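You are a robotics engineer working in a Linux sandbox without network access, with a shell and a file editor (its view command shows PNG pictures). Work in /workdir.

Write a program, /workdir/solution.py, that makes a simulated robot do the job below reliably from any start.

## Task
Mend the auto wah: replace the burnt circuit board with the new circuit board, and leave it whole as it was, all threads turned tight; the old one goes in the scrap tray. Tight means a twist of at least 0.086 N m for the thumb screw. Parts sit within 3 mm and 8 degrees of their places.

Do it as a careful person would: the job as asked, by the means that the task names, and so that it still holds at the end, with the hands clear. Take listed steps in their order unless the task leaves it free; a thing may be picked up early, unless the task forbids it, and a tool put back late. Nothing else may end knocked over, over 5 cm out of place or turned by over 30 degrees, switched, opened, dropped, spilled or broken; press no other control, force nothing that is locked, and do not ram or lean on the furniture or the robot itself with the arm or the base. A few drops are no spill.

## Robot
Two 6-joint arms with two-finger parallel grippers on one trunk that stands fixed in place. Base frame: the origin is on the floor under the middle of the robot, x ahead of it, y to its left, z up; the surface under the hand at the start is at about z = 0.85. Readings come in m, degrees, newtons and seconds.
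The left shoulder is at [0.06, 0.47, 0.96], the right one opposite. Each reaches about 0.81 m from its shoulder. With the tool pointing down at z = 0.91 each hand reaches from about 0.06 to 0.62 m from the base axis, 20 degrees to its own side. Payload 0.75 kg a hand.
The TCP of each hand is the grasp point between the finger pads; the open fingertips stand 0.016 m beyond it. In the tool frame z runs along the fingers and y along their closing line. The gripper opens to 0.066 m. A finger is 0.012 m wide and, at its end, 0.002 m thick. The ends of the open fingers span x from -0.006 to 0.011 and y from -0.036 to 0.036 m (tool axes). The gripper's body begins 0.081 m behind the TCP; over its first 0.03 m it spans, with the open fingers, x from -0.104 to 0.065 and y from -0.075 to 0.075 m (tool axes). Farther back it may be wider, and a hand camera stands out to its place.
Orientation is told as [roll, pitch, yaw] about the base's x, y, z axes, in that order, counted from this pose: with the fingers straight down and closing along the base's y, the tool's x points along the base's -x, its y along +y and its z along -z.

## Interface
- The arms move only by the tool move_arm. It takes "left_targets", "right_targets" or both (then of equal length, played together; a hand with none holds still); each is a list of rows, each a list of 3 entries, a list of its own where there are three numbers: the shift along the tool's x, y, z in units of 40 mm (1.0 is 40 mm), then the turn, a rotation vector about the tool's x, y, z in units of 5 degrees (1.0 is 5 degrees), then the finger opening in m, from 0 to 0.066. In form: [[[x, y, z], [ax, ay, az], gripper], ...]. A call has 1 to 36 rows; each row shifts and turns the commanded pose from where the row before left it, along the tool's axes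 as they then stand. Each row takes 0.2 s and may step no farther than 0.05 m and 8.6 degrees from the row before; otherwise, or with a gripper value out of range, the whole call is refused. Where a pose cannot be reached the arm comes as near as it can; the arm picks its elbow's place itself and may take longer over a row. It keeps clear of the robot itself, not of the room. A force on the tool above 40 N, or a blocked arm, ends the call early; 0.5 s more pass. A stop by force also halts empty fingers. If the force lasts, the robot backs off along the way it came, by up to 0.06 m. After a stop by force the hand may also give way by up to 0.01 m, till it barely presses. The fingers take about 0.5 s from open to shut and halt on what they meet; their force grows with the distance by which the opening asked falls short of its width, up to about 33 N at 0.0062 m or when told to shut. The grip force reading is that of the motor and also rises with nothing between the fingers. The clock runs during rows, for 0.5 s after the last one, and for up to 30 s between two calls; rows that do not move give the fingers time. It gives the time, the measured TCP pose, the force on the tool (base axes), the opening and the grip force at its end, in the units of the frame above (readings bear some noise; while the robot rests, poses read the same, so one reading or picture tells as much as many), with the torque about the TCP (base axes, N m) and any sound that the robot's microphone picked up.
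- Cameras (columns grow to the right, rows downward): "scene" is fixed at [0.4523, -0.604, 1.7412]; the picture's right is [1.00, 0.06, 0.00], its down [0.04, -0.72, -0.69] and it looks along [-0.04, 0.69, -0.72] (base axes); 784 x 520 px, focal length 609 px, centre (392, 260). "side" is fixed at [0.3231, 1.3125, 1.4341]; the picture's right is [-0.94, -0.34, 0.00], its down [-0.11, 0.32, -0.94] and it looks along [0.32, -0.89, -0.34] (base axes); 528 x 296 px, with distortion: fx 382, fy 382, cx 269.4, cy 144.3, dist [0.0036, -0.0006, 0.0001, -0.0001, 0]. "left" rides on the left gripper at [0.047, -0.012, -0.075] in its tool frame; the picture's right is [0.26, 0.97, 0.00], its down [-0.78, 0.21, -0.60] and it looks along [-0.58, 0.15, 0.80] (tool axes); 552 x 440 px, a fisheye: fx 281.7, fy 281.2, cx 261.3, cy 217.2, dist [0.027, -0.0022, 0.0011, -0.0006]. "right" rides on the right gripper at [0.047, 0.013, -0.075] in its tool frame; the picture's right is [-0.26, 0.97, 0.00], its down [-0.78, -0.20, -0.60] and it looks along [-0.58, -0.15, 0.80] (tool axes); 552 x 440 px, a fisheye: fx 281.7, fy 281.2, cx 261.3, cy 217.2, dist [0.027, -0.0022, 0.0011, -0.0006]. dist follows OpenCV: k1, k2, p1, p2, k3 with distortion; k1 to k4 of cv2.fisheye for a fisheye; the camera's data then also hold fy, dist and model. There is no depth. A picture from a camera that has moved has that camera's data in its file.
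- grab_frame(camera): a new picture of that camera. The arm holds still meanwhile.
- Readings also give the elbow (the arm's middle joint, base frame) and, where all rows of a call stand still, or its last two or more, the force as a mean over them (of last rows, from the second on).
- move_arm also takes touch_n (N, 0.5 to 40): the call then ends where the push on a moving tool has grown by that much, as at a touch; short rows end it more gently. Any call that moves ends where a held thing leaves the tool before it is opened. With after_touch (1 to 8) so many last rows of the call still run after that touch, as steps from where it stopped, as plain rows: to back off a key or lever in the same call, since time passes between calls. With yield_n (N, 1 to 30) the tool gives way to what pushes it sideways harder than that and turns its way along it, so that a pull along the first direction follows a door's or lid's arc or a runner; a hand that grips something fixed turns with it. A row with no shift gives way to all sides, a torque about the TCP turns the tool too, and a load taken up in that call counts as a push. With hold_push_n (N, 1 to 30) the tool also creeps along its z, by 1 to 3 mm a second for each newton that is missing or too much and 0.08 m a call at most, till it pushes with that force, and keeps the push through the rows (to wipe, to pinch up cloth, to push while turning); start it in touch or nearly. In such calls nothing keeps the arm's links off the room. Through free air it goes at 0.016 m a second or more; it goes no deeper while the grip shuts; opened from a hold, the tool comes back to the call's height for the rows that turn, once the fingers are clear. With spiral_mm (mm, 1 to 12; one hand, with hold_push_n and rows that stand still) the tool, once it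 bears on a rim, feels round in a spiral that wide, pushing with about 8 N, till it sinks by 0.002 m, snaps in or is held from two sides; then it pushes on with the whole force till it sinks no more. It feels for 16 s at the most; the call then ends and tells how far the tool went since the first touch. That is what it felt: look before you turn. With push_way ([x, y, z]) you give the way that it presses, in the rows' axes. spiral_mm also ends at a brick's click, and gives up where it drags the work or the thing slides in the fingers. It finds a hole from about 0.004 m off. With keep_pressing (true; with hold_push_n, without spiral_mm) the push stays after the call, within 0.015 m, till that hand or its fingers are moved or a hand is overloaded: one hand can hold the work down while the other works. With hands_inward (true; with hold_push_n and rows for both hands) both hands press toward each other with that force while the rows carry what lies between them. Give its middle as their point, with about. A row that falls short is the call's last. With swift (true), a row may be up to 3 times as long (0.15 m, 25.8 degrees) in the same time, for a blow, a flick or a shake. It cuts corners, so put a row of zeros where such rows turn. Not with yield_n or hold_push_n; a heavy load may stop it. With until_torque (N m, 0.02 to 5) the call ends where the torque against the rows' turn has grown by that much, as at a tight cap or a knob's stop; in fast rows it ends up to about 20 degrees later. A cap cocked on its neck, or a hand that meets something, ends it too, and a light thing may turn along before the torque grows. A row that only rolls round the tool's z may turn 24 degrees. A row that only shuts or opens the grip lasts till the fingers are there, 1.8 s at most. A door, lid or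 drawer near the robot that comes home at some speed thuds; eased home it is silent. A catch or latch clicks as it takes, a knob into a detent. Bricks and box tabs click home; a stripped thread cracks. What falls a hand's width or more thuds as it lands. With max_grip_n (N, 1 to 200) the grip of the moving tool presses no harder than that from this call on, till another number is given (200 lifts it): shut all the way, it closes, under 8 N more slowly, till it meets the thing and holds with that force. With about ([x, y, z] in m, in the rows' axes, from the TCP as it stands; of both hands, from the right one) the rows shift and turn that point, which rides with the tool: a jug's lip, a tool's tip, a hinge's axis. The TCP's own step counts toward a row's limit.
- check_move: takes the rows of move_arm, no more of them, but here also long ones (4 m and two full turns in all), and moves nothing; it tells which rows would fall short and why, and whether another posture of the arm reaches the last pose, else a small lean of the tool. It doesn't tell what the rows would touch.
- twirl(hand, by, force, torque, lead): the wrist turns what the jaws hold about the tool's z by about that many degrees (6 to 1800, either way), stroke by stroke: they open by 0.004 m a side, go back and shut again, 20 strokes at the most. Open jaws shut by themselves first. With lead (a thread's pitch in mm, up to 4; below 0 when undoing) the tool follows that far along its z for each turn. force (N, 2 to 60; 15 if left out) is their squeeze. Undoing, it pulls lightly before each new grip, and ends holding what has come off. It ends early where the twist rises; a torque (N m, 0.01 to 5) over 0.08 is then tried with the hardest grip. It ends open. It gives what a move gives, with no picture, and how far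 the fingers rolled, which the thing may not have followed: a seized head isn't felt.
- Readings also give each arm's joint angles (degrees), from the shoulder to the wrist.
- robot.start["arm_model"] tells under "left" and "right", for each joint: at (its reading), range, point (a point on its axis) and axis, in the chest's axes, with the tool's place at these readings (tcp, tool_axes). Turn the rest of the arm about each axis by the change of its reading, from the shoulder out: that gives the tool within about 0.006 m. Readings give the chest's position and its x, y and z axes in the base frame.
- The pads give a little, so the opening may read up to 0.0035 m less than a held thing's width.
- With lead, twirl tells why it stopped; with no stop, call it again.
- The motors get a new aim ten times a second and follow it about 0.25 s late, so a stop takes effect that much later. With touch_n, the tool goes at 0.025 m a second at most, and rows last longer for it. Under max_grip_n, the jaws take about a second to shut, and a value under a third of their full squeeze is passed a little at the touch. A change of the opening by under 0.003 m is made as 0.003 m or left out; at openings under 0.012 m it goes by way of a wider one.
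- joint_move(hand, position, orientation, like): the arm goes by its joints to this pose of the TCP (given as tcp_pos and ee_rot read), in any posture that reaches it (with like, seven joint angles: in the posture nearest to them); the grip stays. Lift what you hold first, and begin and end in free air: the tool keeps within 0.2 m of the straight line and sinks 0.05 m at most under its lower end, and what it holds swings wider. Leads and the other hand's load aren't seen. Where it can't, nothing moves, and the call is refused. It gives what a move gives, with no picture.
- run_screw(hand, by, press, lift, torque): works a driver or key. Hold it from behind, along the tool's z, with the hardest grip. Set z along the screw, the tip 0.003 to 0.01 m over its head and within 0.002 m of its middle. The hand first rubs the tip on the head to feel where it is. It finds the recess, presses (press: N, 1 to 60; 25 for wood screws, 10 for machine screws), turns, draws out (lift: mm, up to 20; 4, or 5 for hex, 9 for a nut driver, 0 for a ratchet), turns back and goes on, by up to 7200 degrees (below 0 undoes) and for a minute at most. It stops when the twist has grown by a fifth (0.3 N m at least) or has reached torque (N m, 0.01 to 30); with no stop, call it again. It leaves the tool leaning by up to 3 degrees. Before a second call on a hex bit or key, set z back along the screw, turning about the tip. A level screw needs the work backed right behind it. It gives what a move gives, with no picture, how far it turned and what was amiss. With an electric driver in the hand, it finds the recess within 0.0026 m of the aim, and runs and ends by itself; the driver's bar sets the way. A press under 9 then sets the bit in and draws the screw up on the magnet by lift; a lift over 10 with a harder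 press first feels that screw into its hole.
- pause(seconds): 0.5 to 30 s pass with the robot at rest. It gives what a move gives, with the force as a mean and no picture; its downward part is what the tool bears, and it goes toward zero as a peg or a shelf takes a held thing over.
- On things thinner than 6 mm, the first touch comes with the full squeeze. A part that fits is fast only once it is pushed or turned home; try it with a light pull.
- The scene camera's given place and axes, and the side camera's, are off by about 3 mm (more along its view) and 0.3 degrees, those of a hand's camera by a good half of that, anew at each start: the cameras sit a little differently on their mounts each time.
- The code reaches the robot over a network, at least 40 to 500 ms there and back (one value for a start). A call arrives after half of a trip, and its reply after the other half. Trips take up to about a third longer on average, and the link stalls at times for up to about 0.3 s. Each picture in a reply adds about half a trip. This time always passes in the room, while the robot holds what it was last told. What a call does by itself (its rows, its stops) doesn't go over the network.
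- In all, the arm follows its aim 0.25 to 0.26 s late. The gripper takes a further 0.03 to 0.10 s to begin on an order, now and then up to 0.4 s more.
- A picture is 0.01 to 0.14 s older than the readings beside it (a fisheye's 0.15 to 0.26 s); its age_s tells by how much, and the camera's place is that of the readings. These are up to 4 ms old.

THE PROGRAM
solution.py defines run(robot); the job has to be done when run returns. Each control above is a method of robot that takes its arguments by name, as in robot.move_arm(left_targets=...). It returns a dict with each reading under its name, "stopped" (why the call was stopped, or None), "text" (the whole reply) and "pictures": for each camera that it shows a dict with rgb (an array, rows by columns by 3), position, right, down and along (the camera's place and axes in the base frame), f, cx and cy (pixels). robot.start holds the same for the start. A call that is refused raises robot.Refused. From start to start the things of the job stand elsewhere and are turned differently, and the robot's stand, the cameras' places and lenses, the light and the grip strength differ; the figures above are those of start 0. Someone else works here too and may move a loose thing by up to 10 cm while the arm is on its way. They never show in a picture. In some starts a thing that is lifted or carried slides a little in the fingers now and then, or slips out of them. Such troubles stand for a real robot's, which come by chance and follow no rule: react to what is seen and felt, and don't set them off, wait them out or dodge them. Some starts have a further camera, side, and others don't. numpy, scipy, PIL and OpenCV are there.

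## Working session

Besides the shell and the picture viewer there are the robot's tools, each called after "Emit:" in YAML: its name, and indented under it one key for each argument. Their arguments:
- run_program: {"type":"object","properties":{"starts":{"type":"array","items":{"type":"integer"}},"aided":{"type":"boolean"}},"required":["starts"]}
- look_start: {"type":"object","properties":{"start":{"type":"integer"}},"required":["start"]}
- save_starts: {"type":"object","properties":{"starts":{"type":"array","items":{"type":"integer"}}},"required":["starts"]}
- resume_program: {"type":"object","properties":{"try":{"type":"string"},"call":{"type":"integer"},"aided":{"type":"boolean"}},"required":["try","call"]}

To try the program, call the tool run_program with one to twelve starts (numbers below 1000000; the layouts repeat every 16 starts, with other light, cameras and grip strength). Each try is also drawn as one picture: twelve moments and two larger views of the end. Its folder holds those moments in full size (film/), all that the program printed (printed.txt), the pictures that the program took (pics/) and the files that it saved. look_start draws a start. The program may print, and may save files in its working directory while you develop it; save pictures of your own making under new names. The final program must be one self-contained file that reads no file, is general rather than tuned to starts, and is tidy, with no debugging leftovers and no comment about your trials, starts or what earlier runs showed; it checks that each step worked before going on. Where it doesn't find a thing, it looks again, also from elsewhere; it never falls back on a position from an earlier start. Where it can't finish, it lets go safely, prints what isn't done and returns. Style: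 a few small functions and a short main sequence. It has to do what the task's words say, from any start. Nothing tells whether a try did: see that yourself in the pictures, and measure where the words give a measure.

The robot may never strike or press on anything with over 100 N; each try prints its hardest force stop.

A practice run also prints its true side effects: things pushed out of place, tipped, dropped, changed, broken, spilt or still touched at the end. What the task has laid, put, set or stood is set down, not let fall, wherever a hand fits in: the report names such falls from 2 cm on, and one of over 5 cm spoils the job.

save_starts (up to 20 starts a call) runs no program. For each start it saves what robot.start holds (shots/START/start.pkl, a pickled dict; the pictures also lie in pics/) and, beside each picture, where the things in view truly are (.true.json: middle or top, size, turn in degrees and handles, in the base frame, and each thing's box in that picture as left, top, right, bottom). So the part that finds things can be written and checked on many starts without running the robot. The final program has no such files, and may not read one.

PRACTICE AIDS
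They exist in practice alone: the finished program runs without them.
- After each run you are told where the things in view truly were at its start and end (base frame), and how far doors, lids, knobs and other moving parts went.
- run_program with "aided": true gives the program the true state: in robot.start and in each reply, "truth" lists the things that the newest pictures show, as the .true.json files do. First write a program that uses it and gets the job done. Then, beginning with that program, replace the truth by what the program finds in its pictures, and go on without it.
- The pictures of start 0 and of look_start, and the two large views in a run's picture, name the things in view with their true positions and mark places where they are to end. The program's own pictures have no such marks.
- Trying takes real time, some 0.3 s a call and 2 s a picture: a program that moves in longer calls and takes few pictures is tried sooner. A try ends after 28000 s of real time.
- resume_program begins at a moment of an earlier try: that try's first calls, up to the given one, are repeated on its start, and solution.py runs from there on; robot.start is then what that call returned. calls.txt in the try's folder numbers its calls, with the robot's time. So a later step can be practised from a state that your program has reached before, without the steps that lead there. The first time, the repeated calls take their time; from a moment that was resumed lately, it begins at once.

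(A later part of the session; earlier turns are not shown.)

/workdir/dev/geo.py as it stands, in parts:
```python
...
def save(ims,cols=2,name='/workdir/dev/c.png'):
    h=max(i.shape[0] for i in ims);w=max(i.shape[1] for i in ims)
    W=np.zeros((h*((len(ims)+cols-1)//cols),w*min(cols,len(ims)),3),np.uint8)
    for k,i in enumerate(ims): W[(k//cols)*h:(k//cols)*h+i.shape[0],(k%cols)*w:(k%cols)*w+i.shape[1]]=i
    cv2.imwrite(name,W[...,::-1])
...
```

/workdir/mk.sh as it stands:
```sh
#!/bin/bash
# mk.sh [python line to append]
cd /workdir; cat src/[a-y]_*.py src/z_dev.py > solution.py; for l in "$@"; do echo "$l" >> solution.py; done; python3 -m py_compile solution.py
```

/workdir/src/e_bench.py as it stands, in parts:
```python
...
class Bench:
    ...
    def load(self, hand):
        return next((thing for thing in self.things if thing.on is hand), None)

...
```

View /workdir/dev/c.png

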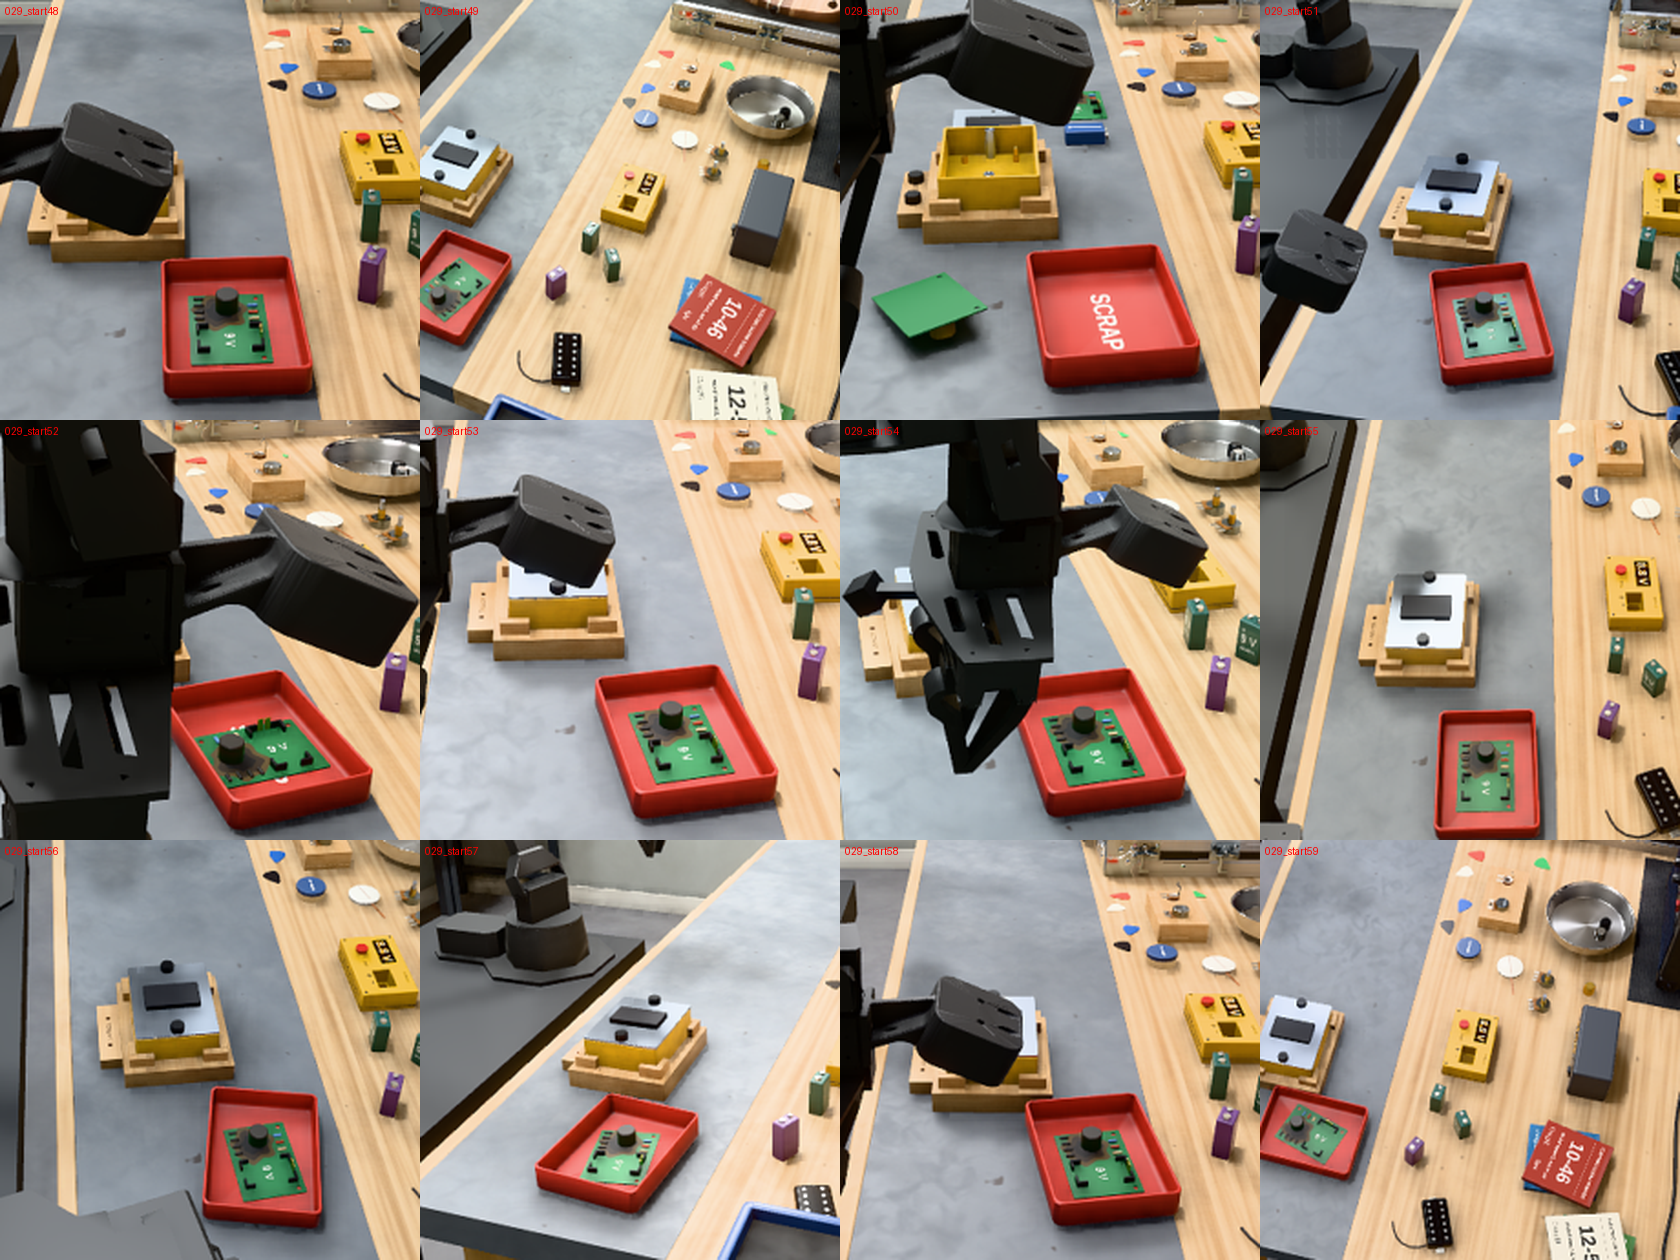

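```bash
cd /workdir; python3 - <<'E'
from PIL import Image, ImageDraw
import glob,re
W=Image.new('RGB',(552*3,440*2))
for r,d in enumerate(['029_start48','029_start52']):
    fs=sorted([f for f in glob.glob(f'runs/{d}/pics/*_left.png')],key=lambda f:int(re.findall(r'(\d+)_left',f)[0]))
    print(d,[f.split('/')[-1][:-9] for f in fs[-42:]])
    import json
    near=[f for f in fs if json.load(open(f[:-3]+'json'))['position'][1]>-0.02]
    for k,f in enumerate([fs[-22],fs[-14],fs[-10]]):
        im=Image.open(f).convert('RGB'); ImageDraw.Draw(im).text((5,5),d+f.split('/')[-1],fill='red'); W.paste(im,(k*552,r*440))
W.save('dev/c.png')
E
```

```text
029_start48 ['815', '820', '824', '828', '834', '846', '849', '856', '868', '873', '877', '881', '887', '899', '902', '907', '919', '924', '927', '930', '934', '945', '957', '968', '982', '993', '1004', '1018', '1032', '1046', '1050', '1054', '1065', '1075', '1086', '1096', '1109', '1122', '1132', '1143', '1153', '1164']
029_start52 ['717', '720', '727', '739', '744', '748', '752', '758', '770', '773', '779', '791', '796', '799', '803', '807', '818', '829', '842', '853', '866', '877', '890', '902', '916', '920', '925', '939', '950', '961', '973', '983', '994', '1006', '1018', '1032', '1038', '1043', '1048', '1055', '1066', '1085']
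```

View /workdir/dev/c.png

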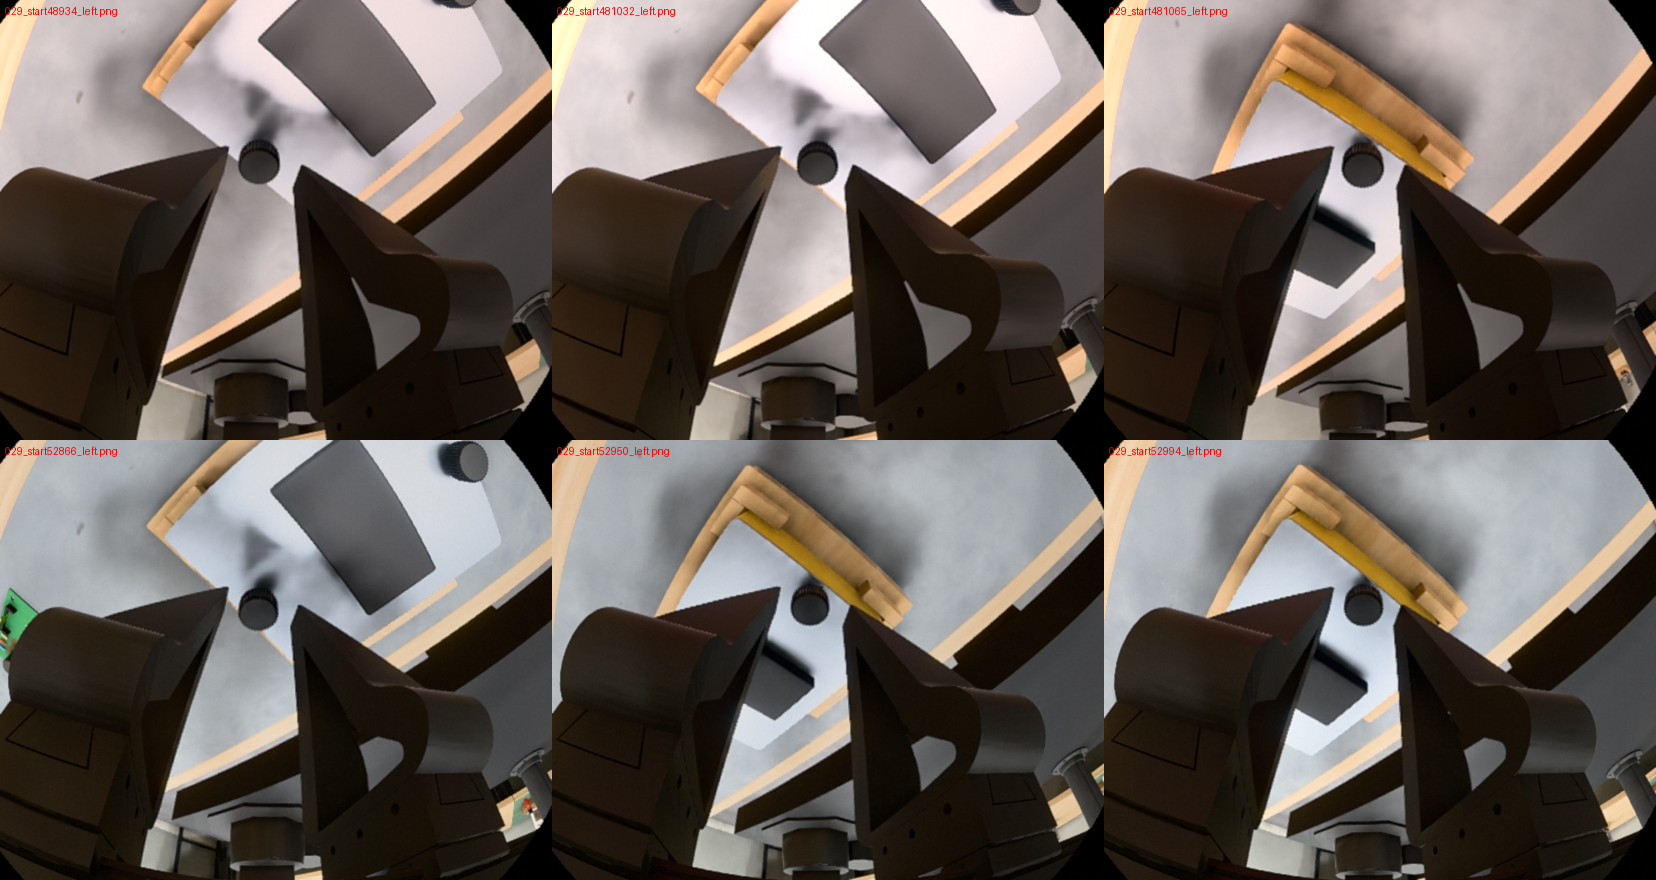

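```bash
cd /workdir; cp -r src src_old6; ./mk.sh
```

```text
(no output)
```

Emit:
run_program:
  starts: [60,61,62,63,64,65,66,67,68,69,70,71]
  aided: true

```text
start 60: the program ran to its end; ended at 1338 s after 1140 calls; force stops 0; side effects: none; picture: runs/030_start60/film.png
truly, at the start (base frame, m): new circuit board middle [0.339, 0.008, 0.859], turned -106.0 degrees; back plate middle [0.41, 0.17, 0.912], turned -90.0 degrees; thumb screw middle [0.41, 0.221, 0.91], turned -90.0 degrees; thumb screw middle [0.41, 0.119, 0.91], turned -90.0 degrees; wah scrap top [0.469, -0.051, 0.854], turned -88.0 degrees; wah pedal case middle [0.41, 0.17, 0.883], turned -90.0 degrees; scrap tray middle [0.469, -0.051, 0.864], turned -88.0 degrees; guitar pick middle [0.596, 0.477, 0.851], turned 21.0 degrees; tip tinner tin lid middle [0.64, 0.43, 0.865], turned -90.0 degrees; test button middle [0.664, 0.262, 0.887], slid to -0.0 (shut 0.0, open 0.004); tip tinner tin middle [0.64, 0.43, 0.857], turned -90.0 degrees; guitar pick middle [0.612, 0.53, 0.851], turned -16.0 degrees; battery tester middle [0.68, 0.24, 0.865], turned -90.0 degrees; old tone pot middle [0.674, 0.52, 0.875], turned -90.0 degrees; nine-volt battery middle [0.65, 0.13, 0.874], turned -98.0 degrees; desoldering wick middle [0.719, 0.399, 0.854], turned -75.0 degrees
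truly, at the end (base frame, m): new circuit board middle [0.41, 0.17, 0.893], turned -90.0 degrees; back plate middle [0.409, 0.171, 0.912], turned -90.0 degrees; thumb screw middle [0.409, 0.221, 0.91], turned -11.0 degrees; thumb screw middle [0.41, 0.119, 0.91], turned -34.0 degrees; burnt circuit board middle [0.468, -0.051, 0.863], turned 78.0 degrees; wah scrap top [0.469, -0.051, 0.854], turned -88.0 degrees; wah pedal case middle [0.41, 0.17, 0.883], turned -90.0 degrees; guitar pick middle [0.596, 0.477, 0.851], turned 21.0 degrees; guitar pick middle [0.612, 0.53, 0.851], turned -16.0 degrees; tip tinner tin lid middle [0.64, 0.43, 0.865], turned -90.0 degrees; tip tinner tin middle [0.64, 0.43, 0.857], turned -90.0 degrees; old tone pot middle [0.674, 0.52, 0.875], turned -90.0 degrees
truly, parts that move: test button slides from 0 (shut) to 4 (open) mm: -0 at the start, -0 to -0 on the way, -0 at the end
The auto wah is mended.

start 61: the program ran to its end; ended at 1353 s after 1053 calls; force stops 0; side effects: none; picture: runs/030_start61/film.png
truly, at the start (base frame, m): new circuit board middle [0.334, -0.168, 0.859], turned 92.0 degrees; back plate middle [0.41, -0.03, 0.912], turned -90.0 degrees; thumb screw middle [0.41, 0.021, 0.91], turned -90.0 degrees; thumb screw middle [0.41, -0.081, 0.91], turned -90.0 degrees; wah scrap top [0.497, -0.212, 0.854], turned -78.0 degrees; wah pedal case middle [0.41, -0.03, 0.883], turned -90.0 degrees; scrap tray middle [0.497, -0.212, 0.864], turned -78.0 degrees; nine-volt battery middle [0.635, -0.165, 0.874], turned -117.0 degrees; nine-volt battery middle [0.65, -0.07, 0.874], turned -98.0 degrees; test button middle [0.664, 0.062, 0.887], slid to -0.0 (shut 0.0, open 0.004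); nine-volt battery middle [0.695, -0.105, 0.874], turned -56.0 degrees; spare pickup middle [0.669, -0.268, 0.859], turned -70.0 degrees
truly, at the end (base frame, m): new circuit board middle [0.41, -0.03, 0.893], turned -90.0 degrees; back plate middle [0.41, -0.03, 0.912], turned -89.0 degrees; thumb screw middle [0.409, 0.021, 0.91], turned -15.0 degrees; thumb screw middle [0.41, -0.081, 0.91], turned -48.0 degrees; burnt circuit board middle [0.499, -0.211, 0.863], turned -78.0 degrees; wah scrap top [0.498, -0.212, 0.854], turned -78.0 degrees; scrap tray middle [0.498, -0.212, 0.864], turned -78.0 degrees; guitar pick middle [0.612, 0.33, 0.851], turned -16.0 degrees; guitar pick middle [0.596, 0.277, 0.851], turned 21.0 degrees; jack socket middle [0.676, 0.38, 0.883], turned -90.0 degrees; old tone pot middle [0.674, 0.32, 0.875], turned -90.0 degrees; tip tinner tin lid middle [0.64, 0.23, 0.865], turned -90.0 degrees; soldering jig middle [0.68, 0.35, 0.865], turned -90.0 degrees; tip tinner tin middle [0.64, 0.23, 0.857], turned -90.0 degrees
truly, parts that move: test button slides from 0 (shut) to 4 (open) mm: -0 at the start, -0 to -0 on the way, -0 at the end
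Setback: the right hand was stopped: stopped in row 9 (right hand): the held thing left the tool; the commanded pose is now the measured one.
The auto wah is mended.

start 62: the program ran to its end; ended at 1382 s after 1162 calls; force stops 0; side effects: none; picture: runs/030_start62/film.png
truly, at the start (base frame, m): new circuit board middle [0.348, -0.027, 0.859], turned 30.0 degrees; back plate middle [0.41, 0.12, 0.912], turned -90.0 degrees; thumb screw middle [0.41, 0.171, 0.91], turned -90.0 degrees; thumb screw middle [0.41, 0.069, 0.91], turned -90.0 degrees; wah scrap top [0.51, -0.081, 0.854], turned -120.0 degrees; wah pedal case middle [0.41, 0.12, 0.883], turned -90.0 degrees; scrap tray middle [0.51, -0.081, 0.864], turned -120.0 degrees; test button middle [0.664, 0.212, 0.887], slid to -0.0 (shut 0.0, open 0.004); guitar pick middle [0.596, 0.427, 0.851], turned 21.0 degrees; tip tinner tin lid middle [0.64, 0.38, 0.865], turned -90.0 degrees; nine-volt battery middle [0.65, 0.08, 0.874], turned -98.0 degrees; tip tinner tin middle [0.64, 0.38, 0.857], turned -90.0 degrees; battery tester middle [0.68, 0.19, 0.865], turned -90.0 degrees; nine-volt battery middle [0.635, -0.015, 0.874], turned -117.0 degrees; guitar pick middle [0.612, 0.48, 0.851], turned -16.0 degrees
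truly, at the end (base frame, m): new circuit board middle [0.409, 0.12, 0.893], turned -90.0 degrees; back plate middle [0.41, 0.121, 0.912], turned -90.0 degrees; thumb screw middle [0.409, 0.171, 0.91], turned -6.0 degrees; thumb screw middle [0.409, 0.069, 0.91], turned -34.0 degrees; burnt circuit board middle [0.507, -0.081, 0.863], turned 60.0 degrees; wah scrap top [0.51, -0.081, 0.854], turned -120.0 degrees; wah pedal case middle [0.409, 0.12, 0.883], turned -90.0 degrees; guitar pick middle [0.596, 0.427, 0.851], turned 21.0 degrees; guitar pick middle [0.612, 0.48, 0.851], turned -16.0 degrees; tip tinner tin lid middle [0.64, 0.38, 0.865], turned -90.0 degrees; tip tinner tin middle [0.64, 0.38, 0.857], turned -90.0 degrees; old tone pot middle [0.674, 0.47, 0.875], turned -90.0 degrees; soldering jig middle [0.68, 0.5, 0.865], turned -90.0 degrees
truly, parts that move: test button slides from 0 (shut) to 4 (open) mm: -0 at the start, -0 to -0 on the way, -0 at the end
The auto wah is mended.

start 63: the program ran to its end; ended at 1379 s after 1030 calls; force stops 0; side effects: none; picture: runs/030_start63/film.png
truly, at the start (base frame, m): new circuit board middle [0.342, -0.089, 0.859], turned -95.0 degrees; back plate middle [0.41, 0.07, 0.912], turned -90.0 degrees; thumb screw middle [0.41, 0.121, 0.91], turned -90.0 degrees; thumb screw middle [0.41, 0.019, 0.91], turned -90.0 degrees; wah scrap top [0.465, -0.144, 0.854], turned -86.0 degrees; wah pedal case middle [0.41, 0.07, 0.883], turned -90.0 degrees; scrap tray middle [0.465, -0.144, 0.864], turned -86.0 degrees; test button middle [0.664, 0.162, 0.887], slid to -0.0 (shut 0.0, open 0.004); nine-volt battery middle [0.635, -0.065, 0.874], turned -117.0 degrees; guitar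 pick middle [0.596, 0.377, 0.851], turned 21.0 degrees; nine-volt battery middle [0.65, 0.03, 0.874], turned -98.0 degrees; tip tinner tin lid middle [0.64, 0.33, 0.865], turned -90.0 degrees; battery tester middle [0.68, 0.14, 0.865], turned -90.0 degrees; tip tinner tin middle [0.64, 0.33, 0.857], turned -90.0 degrees
truly, at the end (base frame, m): new circuit board middle [0.41, 0.058, 0.903], turned -90.0 degrees; back plate middle [0.41, 0.062, 0.921], turned -91.0 degrees; thumb screw middle [0.41, 0.112, 0.915], turned 34.0 degrees; thumb screw middle [0.409, 0.011, 0.932], turned -13.0 degrees; burnt circuit board middle [0.465, -0.145, 0.863], turned -84.0 degrees; wah scrap top [0.465, -0.144, 0.854], turned -86.0 degrees; guitar pick middle [0.596, 0.377, 0.851], turned 21.0 degrees; guitar pick middle [0.612, 0.43, 0.851], turned -16.0 degrees; scrap tray middle [0.465, -0.144, 0.864], turned -86.0 degrees; tip tinner tin lid middle [0.64, 0.33, 0.865], turned -90.0 degrees; tip tinner tin middle [0.64, 0.33, 0.857], turned -90.0 degrees; old tone pot middle [0.674, 0.42, 0.875], turned -90.0 degrees; wah pedal case middle [0.41, 0.056, 0.893], turned -91.0 degrees; jack socket middle [0.677, 0.48, 0.883], turned -90.0 degrees; soldering jig middle [0.68, 0.45, 0.865], turned -90.0 degrees
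truly, parts that move: test button slides from 0 (shut) to 4 (open) mm: -0 at the start, -0 to -0 on the way, -0 at the end
Setback: the left hand was stopped: stopped in row 1 (left hand): the held thing left the tool; the commanded pose is now the measured one.
Setback: the left hand was stopped: stopped in row 2 (left hand): the held thing left the tool; the commanded pose is now the measured one.
Setback: the case was not where it had been.
Setback: the case was not where it had been.
Setback: the case was not where it had been.
Not done: put the second screw back, tighten the first screw, tighten the second screw, put the burnt board in the scrap tray.

start 64: the program ran to its end; ended at 1358 s after 1140 calls; force stops 0; side effects: none; picture: runs/030_start64/film.png
truly, at the start (base frame, m): new circuit board middle [0.299, -0.129, 0.859], turned 97.0 degrees; back plate middle [0.36, 0.07, 0.912], turned -90.0 degrees; thumb screw middle [0.36, 0.121, 0.91], turned -90.0 degrees; thumb screw middle [0.36, 0.019, 0.91], turned -90.0 degrees; wah scrap top [0.459, -0.117, 0.854], turned -89.0 degrees; wah pedal case middle [0.36, 0.07, 0.883], turned -90.0 degrees; scrap tray middle [0.459, -0.117, 0.864], turned -89.0 degrees; nine-volt battery middle [0.585, -0.065, 0.874], turned -117.0 degrees; nine-volt battery middle [0.6, 0.03, 0.874], turned -98.0 degrees; test button middle [0.614, 0.162, 0.887], slid to -0.0 (shut 0.0, open 0.004); battery tester middle [0.63, 0.14, 0.865], turned -90.0 degrees; nine-volt battery middle [0.645, -0.005, 0.874], turned -56.0 degrees; spare pickup middle [0.619, -0.168, 0.859], turned -70.0 degrees
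truly, at the end (base frame, m): new circuit board middle [0.359, 0.07, 0.893], turned -90.0 degrees; back plate middle [0.36, 0.071, 0.912], turned -90.0 degrees; thumb screw middle [0.359, 0.121, 0.91], turned -12.0 degrees; thumb screw middle [0.36, 0.019, 0.91], turned -66.0 degrees; burnt circuit board middle [0.459, -0.113, 0.863], turned -88.0 degrees; wah scrap top [0.46, -0.116, 0.854], turned -89.0 degrees; guitar pick middle [0.546, 0.377, 0.851], turned 21.0 degrees; guitar pick middle [0.562, 0.43, 0.851], turned -16.0 degrees; tip tinner tin lid middle [0.59, 0.33, 0.865], turned -90.0 degrees; tip tinner tin middle [0.59, 0.33, 0.857], turned -90.0 degrees; old tone pot middle [0.624, 0.42, 0.875], turned -90.0 degrees; jack socket middle [0.627, 0.48, 0.883], turned -90.0 degrees; soldering jig middle [0.63, 0.45, 0.865], turned -90.0 degrees; wah pedal case middle [0.36, 0.07, 0.883], turned -90.0 degrees; scrap tray middle [0.46, -0.116, 0.864], turned -89.0 degrees; desoldering wick middle [0.669, 0.298, 0.854], turned -75.0 degrees
truly, parts that move: test button slides from 0 (shut) to 4 (open) mm: -0 at the start, -0 to -0 on the way, -0 at the end
The auto wah is mended.

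start 65: the program ran to its end; ended at 1276 s after 1111 calls; force stops 0; side effects: none; picture: runs/030_start65/film.png
truly, at the start (base frame, m): new circuit board middle [0.356, -0.087, 0.859], turned -4.0 degrees; back plate middle [0.41, 0.12, 0.912], turned -90.0 degrees; thumb screw middle [0.41, 0.171, 0.91], turned -90.0 degrees; thumb screw middle [0.41, 0.069, 0.91], turned -90.0 degrees; wah scrap top [0.502, -0.07, 0.854], turned -92.0 degrees; wah pedal case middle [0.41, 0.12, 0.883], turned -90.0 degrees; scrap tray middle [0.502, -0.07, 0.864], turned -92.0 degrees; test button middle [0.664, 0.212, 0.887], slid to -0.0 (shut 0.0, open 0.004); guitar pick middle [0.596, 0.427, 0.851], turned 21.0 degrees; tip tinner tin lid middle [0.64, 0.38, 0.865], turned -90.0 degrees; tip tinner tin middle [0.64, 0.38, 0.857], turned -90.0 degrees; battery tester middle [0.68, 0.19, 0.865], turned -90.0 degrees; nine-volt battery middle [0.65, 0.08, 0.874], turned -98.0 degrees; nine-volt battery middle [0.635, -0.015, 0.874], turned -117.0 degrees; guitar pick middle [0.612, 0.48, 0.851], turned -16.0 degrees
truly, at the end (base frame, m): new circuit board middle [0.409, 0.12, 0.893], turned -89.0 degrees; back plate middle [0.41, 0.12, 0.912], turned -90.0 degrees; thumb screw middle [0.409, 0.171, 0.91], turned -5.0 degrees; thumb screw middle [0.41, 0.069, 0.91], turned -60.0 degrees; burnt circuit board middle [0.5, -0.069, 0.863], turned 71.0 degrees; wah scrap top [0.502, -0.07, 0.854], turned -92.0 degrees; wah pedal case middle [0.41, 0.12, 0.883], turned -90.0 degrees; guitar pick middle [0.596, 0.427, 0.851], turned 21.0 degrees; guitar pick middle [0.612, 0.48, 0.851], turned -16.0 degrees; tip tinner tin lid middle [0.64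, 0.38, 0.865], turned -90.0 degrees; tip tinner tin middle [0.64, 0.38, 0.857], turned -90.0 degrees; old tone pot middle [0.674, 0.47, 0.875], turned -90.0 degrees; soldering jig middle [0.68, 0.5, 0.865], turned -90.0 degrees
truly, parts that move: test button slides from 0 (shut) to 4 (open) mm: -0 at the start, -0 to -0 on the way, -0 at the end
The auto wah is mended.

start 66: the program ran to its end; ended at 1343 s after 1124 calls; force stops 0; side effects: none; picture: runs/030_start66/film.png
truly, at the start (base frame, m): new circuit board middle [0.304, -0.069, 0.859], turned 29.0 degrees; back plate middle [0.36, 0.12, 0.912], turned -90.0 degrees; thumb screw middle [0.36, 0.171, 0.91], turned -90.0 degrees; thumb screw middle [0.36, 0.069, 0.91], turned -90.0 degrees; wah scrap top [0.453, -0.093, 0.854], turned -86.0 degrees; wah pedal case middle [0.36, 0.12, 0.883], turned -90.0 degrees; scrap tray middle [0.453, -0.093, 0.864], turned -86.0 degrees; test button middle [0.614, 0.212, 0.887], slid to -0.0 (shut 0.0, open 0.004); nine-volt battery middle [0.585, -0.015, 0.874], turned -117.0 degrees; nine-volt battery middle [0.6, 0.08, 0.874], turned -98.0 degrees; battery tester middle [0.63, 0.19, 0.865], turned -90.0 degrees; tip tinner tin lid middle [0.59, 0.38, 0.865], turned -90.0 degrees; tip tinner tin middle [0.59, 0.38, 0.857], turned -90.0 degrees; guitar pick middle [0.546, 0.427, 0.851], turned 21.0 degrees; nine-volt battery middle [0.645, 0.045, 0.874], turned -56.0 degrees; spare pickup middle [0.619, -0.118, 0.859], turned -70.0 degrees
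truly, at the end (base frame, m): new circuit board middle [0.36, 0.12, 0.893], turned -90.0 degrees; back plate middle [0.36, 0.119, 0.912], turned -90.0 degrees; thumb screw middle [0.36, 0.171, 0.91], turned -2.0 degrees; thumb screw middle [0.36, 0.069, 0.91], turned -49.0 degrees; burnt circuit board middle [0.453, -0.093, 0.863], turned 4.0 degrees; wah scrap top [0.453, -0.093, 0.854], turned -86.0 degrees; guitar pick middle [0.546, 0.427, 0.851], turned 21.0 degrees; guitar pick middle [0.562, 0.48, 0.851], turned -16.0 degrees; wah pedal case middle [0.36, 0.12, 0.883], turned -90.0 degrees; tip tinner tin lid middle [0.59, 0.38, 0.865], turned -90.0 degrees; tip tinner tin middle [0.59, 0.38, 0.857], turned -90.0 degrees; old tone pot middle [0.624, 0.47, 0.875], turned -90.0 degrees; soldering jig middle [0.63, 0.5, 0.865], turned -90.0 degrees; jack socket middle [0.626, 0.53, 0.883], turned -90.0 degrees; scrap tray middle [0.453, -0.093, 0.864], turned -86.0 degrees; test button middle [0.614, 0.212, 0.887], slid to -0.0 (shut 0.0, open 0.004)
truly, parts that move: test button slides from 0 (shut) to 4 (open) mm: -0 at the start, -0 to -0 on the way, -0 at the end
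The auto wah is mended.

start 67: the program ran to its end; ended at 1171 s after 1010 calls; force stops 0; side effects: none; picture: runs/030_start67/film.png
truly, at the start (base frame, m): new circuit board middle [0.289, -0.105, 0.859], turned -79.0 degrees; back plate middle [0.36, 0.07, 0.912], turned -90.0 degrees; thumb screw middle [0.36, 0.121, 0.91], turned -90.0 degrees; thumb screw middle [0.36, 0.019, 0.91], turned -90.0 degrees; wah scrap top [0.434, -0.112, 0.854], turned -72.0 degrees; wah pedal case middle [0.36, 0.07, 0.883], turned -90.0 degrees; scrap tray middle [0.434, -0.112, 0.864], turned -72.0 degrees; test button middle [0.614, 0.162, 0.887], slid to -0.0 (shut 0.0, open 0.004); nine-volt battery middle [0.6, 0.03, 0.874], turned -98.0 degrees; battery tester middle [0.63, 0.14, 0.865], turned -90.0 degrees; tip tinner tin lid middle [0.59, 0.33, 0.865], turned -90.0 degrees; nine-volt battery middle [0.585, -0.065, 0.874], turned -117.0 degrees; guitar pick middle [0.546, 0.377, 0.851], turned 21.0 degrees; tip tinner tin middle [0.59, 0.33, 0.857], turned -90.0 degrees; nine-volt battery middle [0.645, -0.005, 0.874], turned -56.0 degrees; guitar pick middle [0.562, 0.43, 0.851], turned -16.0 degrees
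truly, at the end (base frame, m): new circuit board middle [0.36, 0.07, 0.893], turned -90.0 degrees; back plate middle [0.36, 0.07, 0.912], turned -89.0 degrees; thumb screw middle [0.36, 0.121, 0.91], turned -8.0 degrees; thumb screw middle [0.361, 0.019, 0.91], turned -53.0 degrees; burnt circuit board middle [0.434, -0.109, 0.863], turned -71.0 degrees; wah scrap top [0.434, -0.112, 0.854], turned -72.0 degrees; guitar pick middle [0.546, 0.377, 0.851], turned 21.0 degrees; guitar pick middle [0.562, 0.43, 0.851], turned -16.0 degrees; tip tinner tin lid middle [0.59, 0.33, 0.865], turned -90.0 degrees; tip tinner tin middle [0.59, 0.33, 0.857], turned -90.0 degrees; old tone pot middle [0.624, 0.42, 0.875], turned -90.0 degrees; jack socket middle [0.626, 0.48, 0.883], turned -90.0 degrees; soldering jig middle [0.63, 0.45, 0.865], turned -90.0 degrees; scrap tray middle [0.434, -0.112, 0.864], turned -72.0 degrees; wah pedal case middle [0.36, 0.07, 0.883], turned -89.0 degrees; desoldering wick middle [0.669, 0.299, 0.854], turned -75.0 degrees
truly, parts that move: test button slides from 0 (shut) to 4 (open) mm: -0 at the start, -0 to -0 on the way, -0 at the end
The auto wah is mended.

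start 68: the program ran to its end; ended at 1485 s after 1140 calls; force stops 0; side effects: none; picture: runs/030_start68/film.png
truly, at the start (base frame, m): new circuit board middle [0.355, -0.049, 0.859], turned -111.0 degrees; back plate middle [0.41, 0.12, 0.912], turned -90.0 degrees; thumb screw middle [0.41, 0.171, 0.91], turned -90.0 degrees; thumb screw middle [0.41, 0.069, 0.91], turned -90.0 degrees; wah scrap top [0.5, -0.072, 0.854], turned -81.0 degrees; wah pedal case middle [0.41, 0.12, 0.883], turned -90.0 degrees; scrap tray middle [0.5, -0.072, 0.864], turned -81.0 degrees; test button middle [0.664, 0.212, 0.887], slid to -0.0 (shut 0.0, open 0.004); nine-volt battery middle [0.635, -0.015, 0.874], turned -117.0 degrees; nine-volt battery middle [0.65, 0.08, 0.874], turned -98.0 degrees; battery tester middle [0.68, 0.19, 0.865], turned -90.0 degrees; tip tinner tin lid middle [0.64, 0.38, 0.865], turned -90.0 degrees; guitar pick middle [0.596, 0.427, 0.851], turned 21.0 degrees
truly, at the end (base frame, m): new circuit board middle [0.409, 0.12, 0.893], turned -90.0 degrees; back plate middle [0.409, 0.12, 0.912], turned -90.0 degrees; thumb screw middle [0.409, 0.171, 0.91], turned -13.0 degrees; thumb screw middle [0.41, 0.069, 0.91], turned -83.0 degrees; burnt circuit board middle [0.5, -0.072, 0.863], turned 10.0 degrees; wah scrap top [0.5, -0.072, 0.854], turned -81.0 degrees; wah pedal case middle [0.41, 0.12, 0.883], turned -90.0 degrees; guitar pick middle [0.596, 0.427, 0.851], turned 21.0 degrees; guitar pick middle [0.612, 0.48, 0.851], turned -16.0 degrees; tip tinner tin lid middle [0.64, 0.38, 0.865], turned -90.0 degrees; tip tinner tin middle [0.64, 0.38, 0.857], turned -90.0 degrees; old tone pot middle [0.674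, 0.47, 0.875], turned -90.0 degrees
truly, parts that move: test button slides from 0 (shut) to 4 (open) mm: -0 at the start, -0 to -0 on the way, -0 at the end
The auto wah is mended.

start 69: the program ran to its end; ended at 1334 s after 1028 calls; force stops 0; side effects: none; picture: runs/030_start69/film.png
truly, at the start (base frame, m): new circuit board middle [0.354, -0.148, 0.859], turned 75.0 degrees; back plate middle [0.41, 0.02, 0.912], turned -90.0 degrees; thumb screw middle [0.41, 0.071, 0.91], turned -90.0 degrees; thumb screw middle [0.41, -0.031, 0.91], turned -90.0 degrees; wah scrap top [0.506, -0.189, 0.854], turned -81.0 degrees; wah pedal case middle [0.41, 0.02, 0.883], turned -90.0 degrees; scrap tray middle [0.506, -0.189, 0.864], turned -81.0 degrees; nine-volt battery middle [0.635, -0.115, 0.874], turned -117.0 degrees; nine-volt battery middle [0.65, -0.02, 0.874], turned -98.0 degrees; test button middle [0.664, 0.112, 0.887], slid to -0.0 (shut 0.0, open 0.004); spare pickup middle [0.669, -0.218, 0.859], turned -70.0 degrees
truly, at the end (base frame, m): new circuit board middle [0.411, 0.02, 0.893], turned -90.0 degrees; back plate middle [0.41, 0.02, 0.912], turned -90.0 degrees; thumb screw middle [0.41, 0.071, 0.91], turned -10.0 degrees; thumb screw middle [0.411, -0.031, 0.91], turned -2.0 degrees; burnt circuit board middle [0.503, -0.188, 0.863], turned -80.0 degrees; wah scrap top [0.506, -0.188, 0.854], turned -81.0 degrees; scrap tray middle [0.506, -0.188, 0.864], turned -81.0 degrees; guitar pick middle [0.596, 0.327, 0.851], turned 21.0 degrees; guitar pick middle [0.612, 0.38, 0.851], turned -16.0 degrees; tip tinner tin lid middle [0.64, 0.28, 0.865], turned -90.0 degrees; tip tinner tin middle [0.64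, 0.28, 0.857], turned -90.0 degrees; old tone pot middle [0.674, 0.37, 0.875], turned -90.0 degrees; jack socket middle [0.676, 0.43, 0.883], turned -90.0 degrees; soldering jig middle [0.68, 0.4, 0.865], turned -90.0 degrees
truly, parts that move: test button slides from 0 (shut) to 4 (open) mm: -0 at the start, -0 to -0 on the way, -0 at the end
The auto wah is mended.

start 70: the program ran to its end; ended at 1297 s after 999 calls; force stops 0; side effects: none; picture: runs/030_start70/film.png
truly, at the start (base frame, m): new circuit board middle [0.285, -0.26, 0.859], turned 69.0 degrees; back plate middle [0.36, -0.03, 0.912], turned -90.0 degrees; thumb screw middle [0.36, 0.021, 0.91], turned -90.0 degrees; thumb screw middle [0.36, -0.081, 0.91], turned -90.0 degrees; wah scrap top [0.455, -0.208, 0.854], turned -90.0 degrees; wah pedal case middle [0.36, -0.03, 0.883], turned -90.0 degrees; scrap tray middle [0.455, -0.208, 0.864], turned -90.0 degrees; nine-volt battery middle [0.585, -0.165, 0.874], turned -117.0 degrees; test button middle [0.614, 0.062, 0.887], slid to -0.0 (shut 0.0, open 0.004); nine-volt battery middle [0.6, -0.07, 0.874], turned -98.0 degrees; battery tester middle [0.63, 0.04, 0.865], turned -90.0 degrees; nine-volt battery middle [0.645, -0.105, 0.874], turned -56.0 degrees; spare pickup middle [0.619, -0.268, 0.859], turned -70.0 degrees; tip tinner tin lid middle [0.59, 0.23, 0.865], turned -90.0 degrees; guitar pick middle [0.546, 0.277, 0.851], turned 21.0 degrees; tip tinner tin middle [0.59, 0.23, 0.857], turned -90.0 degrees
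truly, at the end (base frame, m): new circuit board middle [0.359, -0.031, 0.893], turned -90.0 degrees; back plate middle [0.36, -0.03, 0.912], turned -90.0 degrees; thumb screw middle [0.359, 0.021, 0.91], turned -2.0 degrees; thumb screw middle [0.36, -0.081, 0.91], turned -45.0 degrees; burnt circuit board middle [0.457, -0.207, 0.863], turned -89.0 degrees; wah scrap top [0.455, -0.208, 0.854], turned -90.0 degrees; scrap tray middle [0.455, -0.208, 0.864], turned -90.0 degrees; guitar pick middle [0.562, 0.33, 0.851], turned -16.0 degrees; guitar pick middle [0.546, 0.277, 0.851], turned 21.0 degrees; jack socket middle [0.626, 0.38, 0.883], turned -90.0 degrees; old tone pot middle [0.624, 0.32, 0.875], turned -90.0 degrees; soldering jig middle [0.63, 0.35, 0.865], turned -90.0 degrees; tip tinner tin lid middle [0.59, 0.23, 0.865], turned -90.0 degrees; tip tinner tin middle [0.59, 0.23, 0.857], turned -90.0 degrees; spare pickup middle [0.619, -0.268, 0.859], turned -70.0 degrees; nine-volt battery middle [0.585, -0.165, 0.874], turned -117.0 degrees
truly, parts that move: test button slides from 0 (shut) to 4 (open) mm: -0 at the start, -0 to -0 on the way, -0 at the end
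The auto wah is mended.

start 71: the program ran to its end; ended at 1398 s after 1066 calls; force stops 0; side effects: none; picture: runs/030_start71/film.png
truly, at the start (base frame, m): new circuit board middle [0.296, -0.168, 0.859], turned -158.0 degrees; back plate middle [0.36, 0.07, 0.912], turned -90.0 degrees; thumb screw middle [0.36, 0.121, 0.91], turned -90.0 degrees; thumb screw middle [0.36, 0.019, 0.91], turned -90.0 degrees; wah scrap top [0.443, -0.131, 0.854], turned -88.0 degrees; wah pedal case middle [0.36, 0.07, 0.883], turned -90.0 degrees; scrap tray middle [0.443, -0.131, 0.864], turned -88.0 degrees; test button middle [0.614, 0.162, 0.887], slid to -0.0 (shut 0.0, open 0.004); tip tinner tin lid middle [0.59, 0.33, 0.865], turned -90.0 degrees; guitar pick middle [0.546, 0.377, 0.851], turned 21.0 degrees; nine-volt battery middle [0.6, 0.03, 0.874], turned -98.0 degrees; nine-volt battery middle [0.585, -0.065, 0.874], turned -117.0 degrees; battery tester middle [0.63, 0.14, 0.865], turned -90.0 degrees; tip tinner tin middle [0.59, 0.33, 0.857], turned -90.0 degrees; guitar pick middle [0.562, 0.43, 0.851], turned -16.0 degrees
truly, at the end (base frame, m): new circuit board middle [0.36, 0.07, 0.893], turned -89.0 degrees; back plate middle [0.36, 0.07, 0.912], turned -90.0 degrees; thumb screw middle [0.359, 0.121, 0.91], turned -8.0 degrees; thumb screw middle [0.36, 0.019, 0.91], turned -47.0 degrees; burnt circuit board middle [0.444, -0.127, 0.863], turned -88.0 degrees; wah scrap top [0.443, -0.13, 0.854], turned -88.0 degrees; guitar pick middle [0.546, 0.377, 0.851], turned 21.0 degrees; guitar pick middle [0.562, 0.43, 0.851], turned -16.0 degrees; tip tinner tin lid middle [0.59, 0.33, 0.865], turned -90.0 degrees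; tip tinner tin middle [0.59, 0.33, 0.857], turned -90.0 degrees; scrap tray middle [0.443, -0.13, 0.864], turned -88.0 degrees; old tone pot middle [0.624, 0.42, 0.875], turned -90.0 degrees; jack socket middle [0.627, 0.48, 0.883], turned -90.0 degrees; wah pedal case middle [0.36, 0.07, 0.883], turned -90.0 degrees; soldering jig middle [0.63, 0.45, 0.865], turned -90.0 degrees; desoldering wick middle [0.669, 0.298, 0.854], turned -75.0 degrees
truly, parts that move: test button slides from 0 (shut) to 4 (open) mm: -0 at the start, -0 to -0 on the way, -0 at the end
The auto wah is mended.
```

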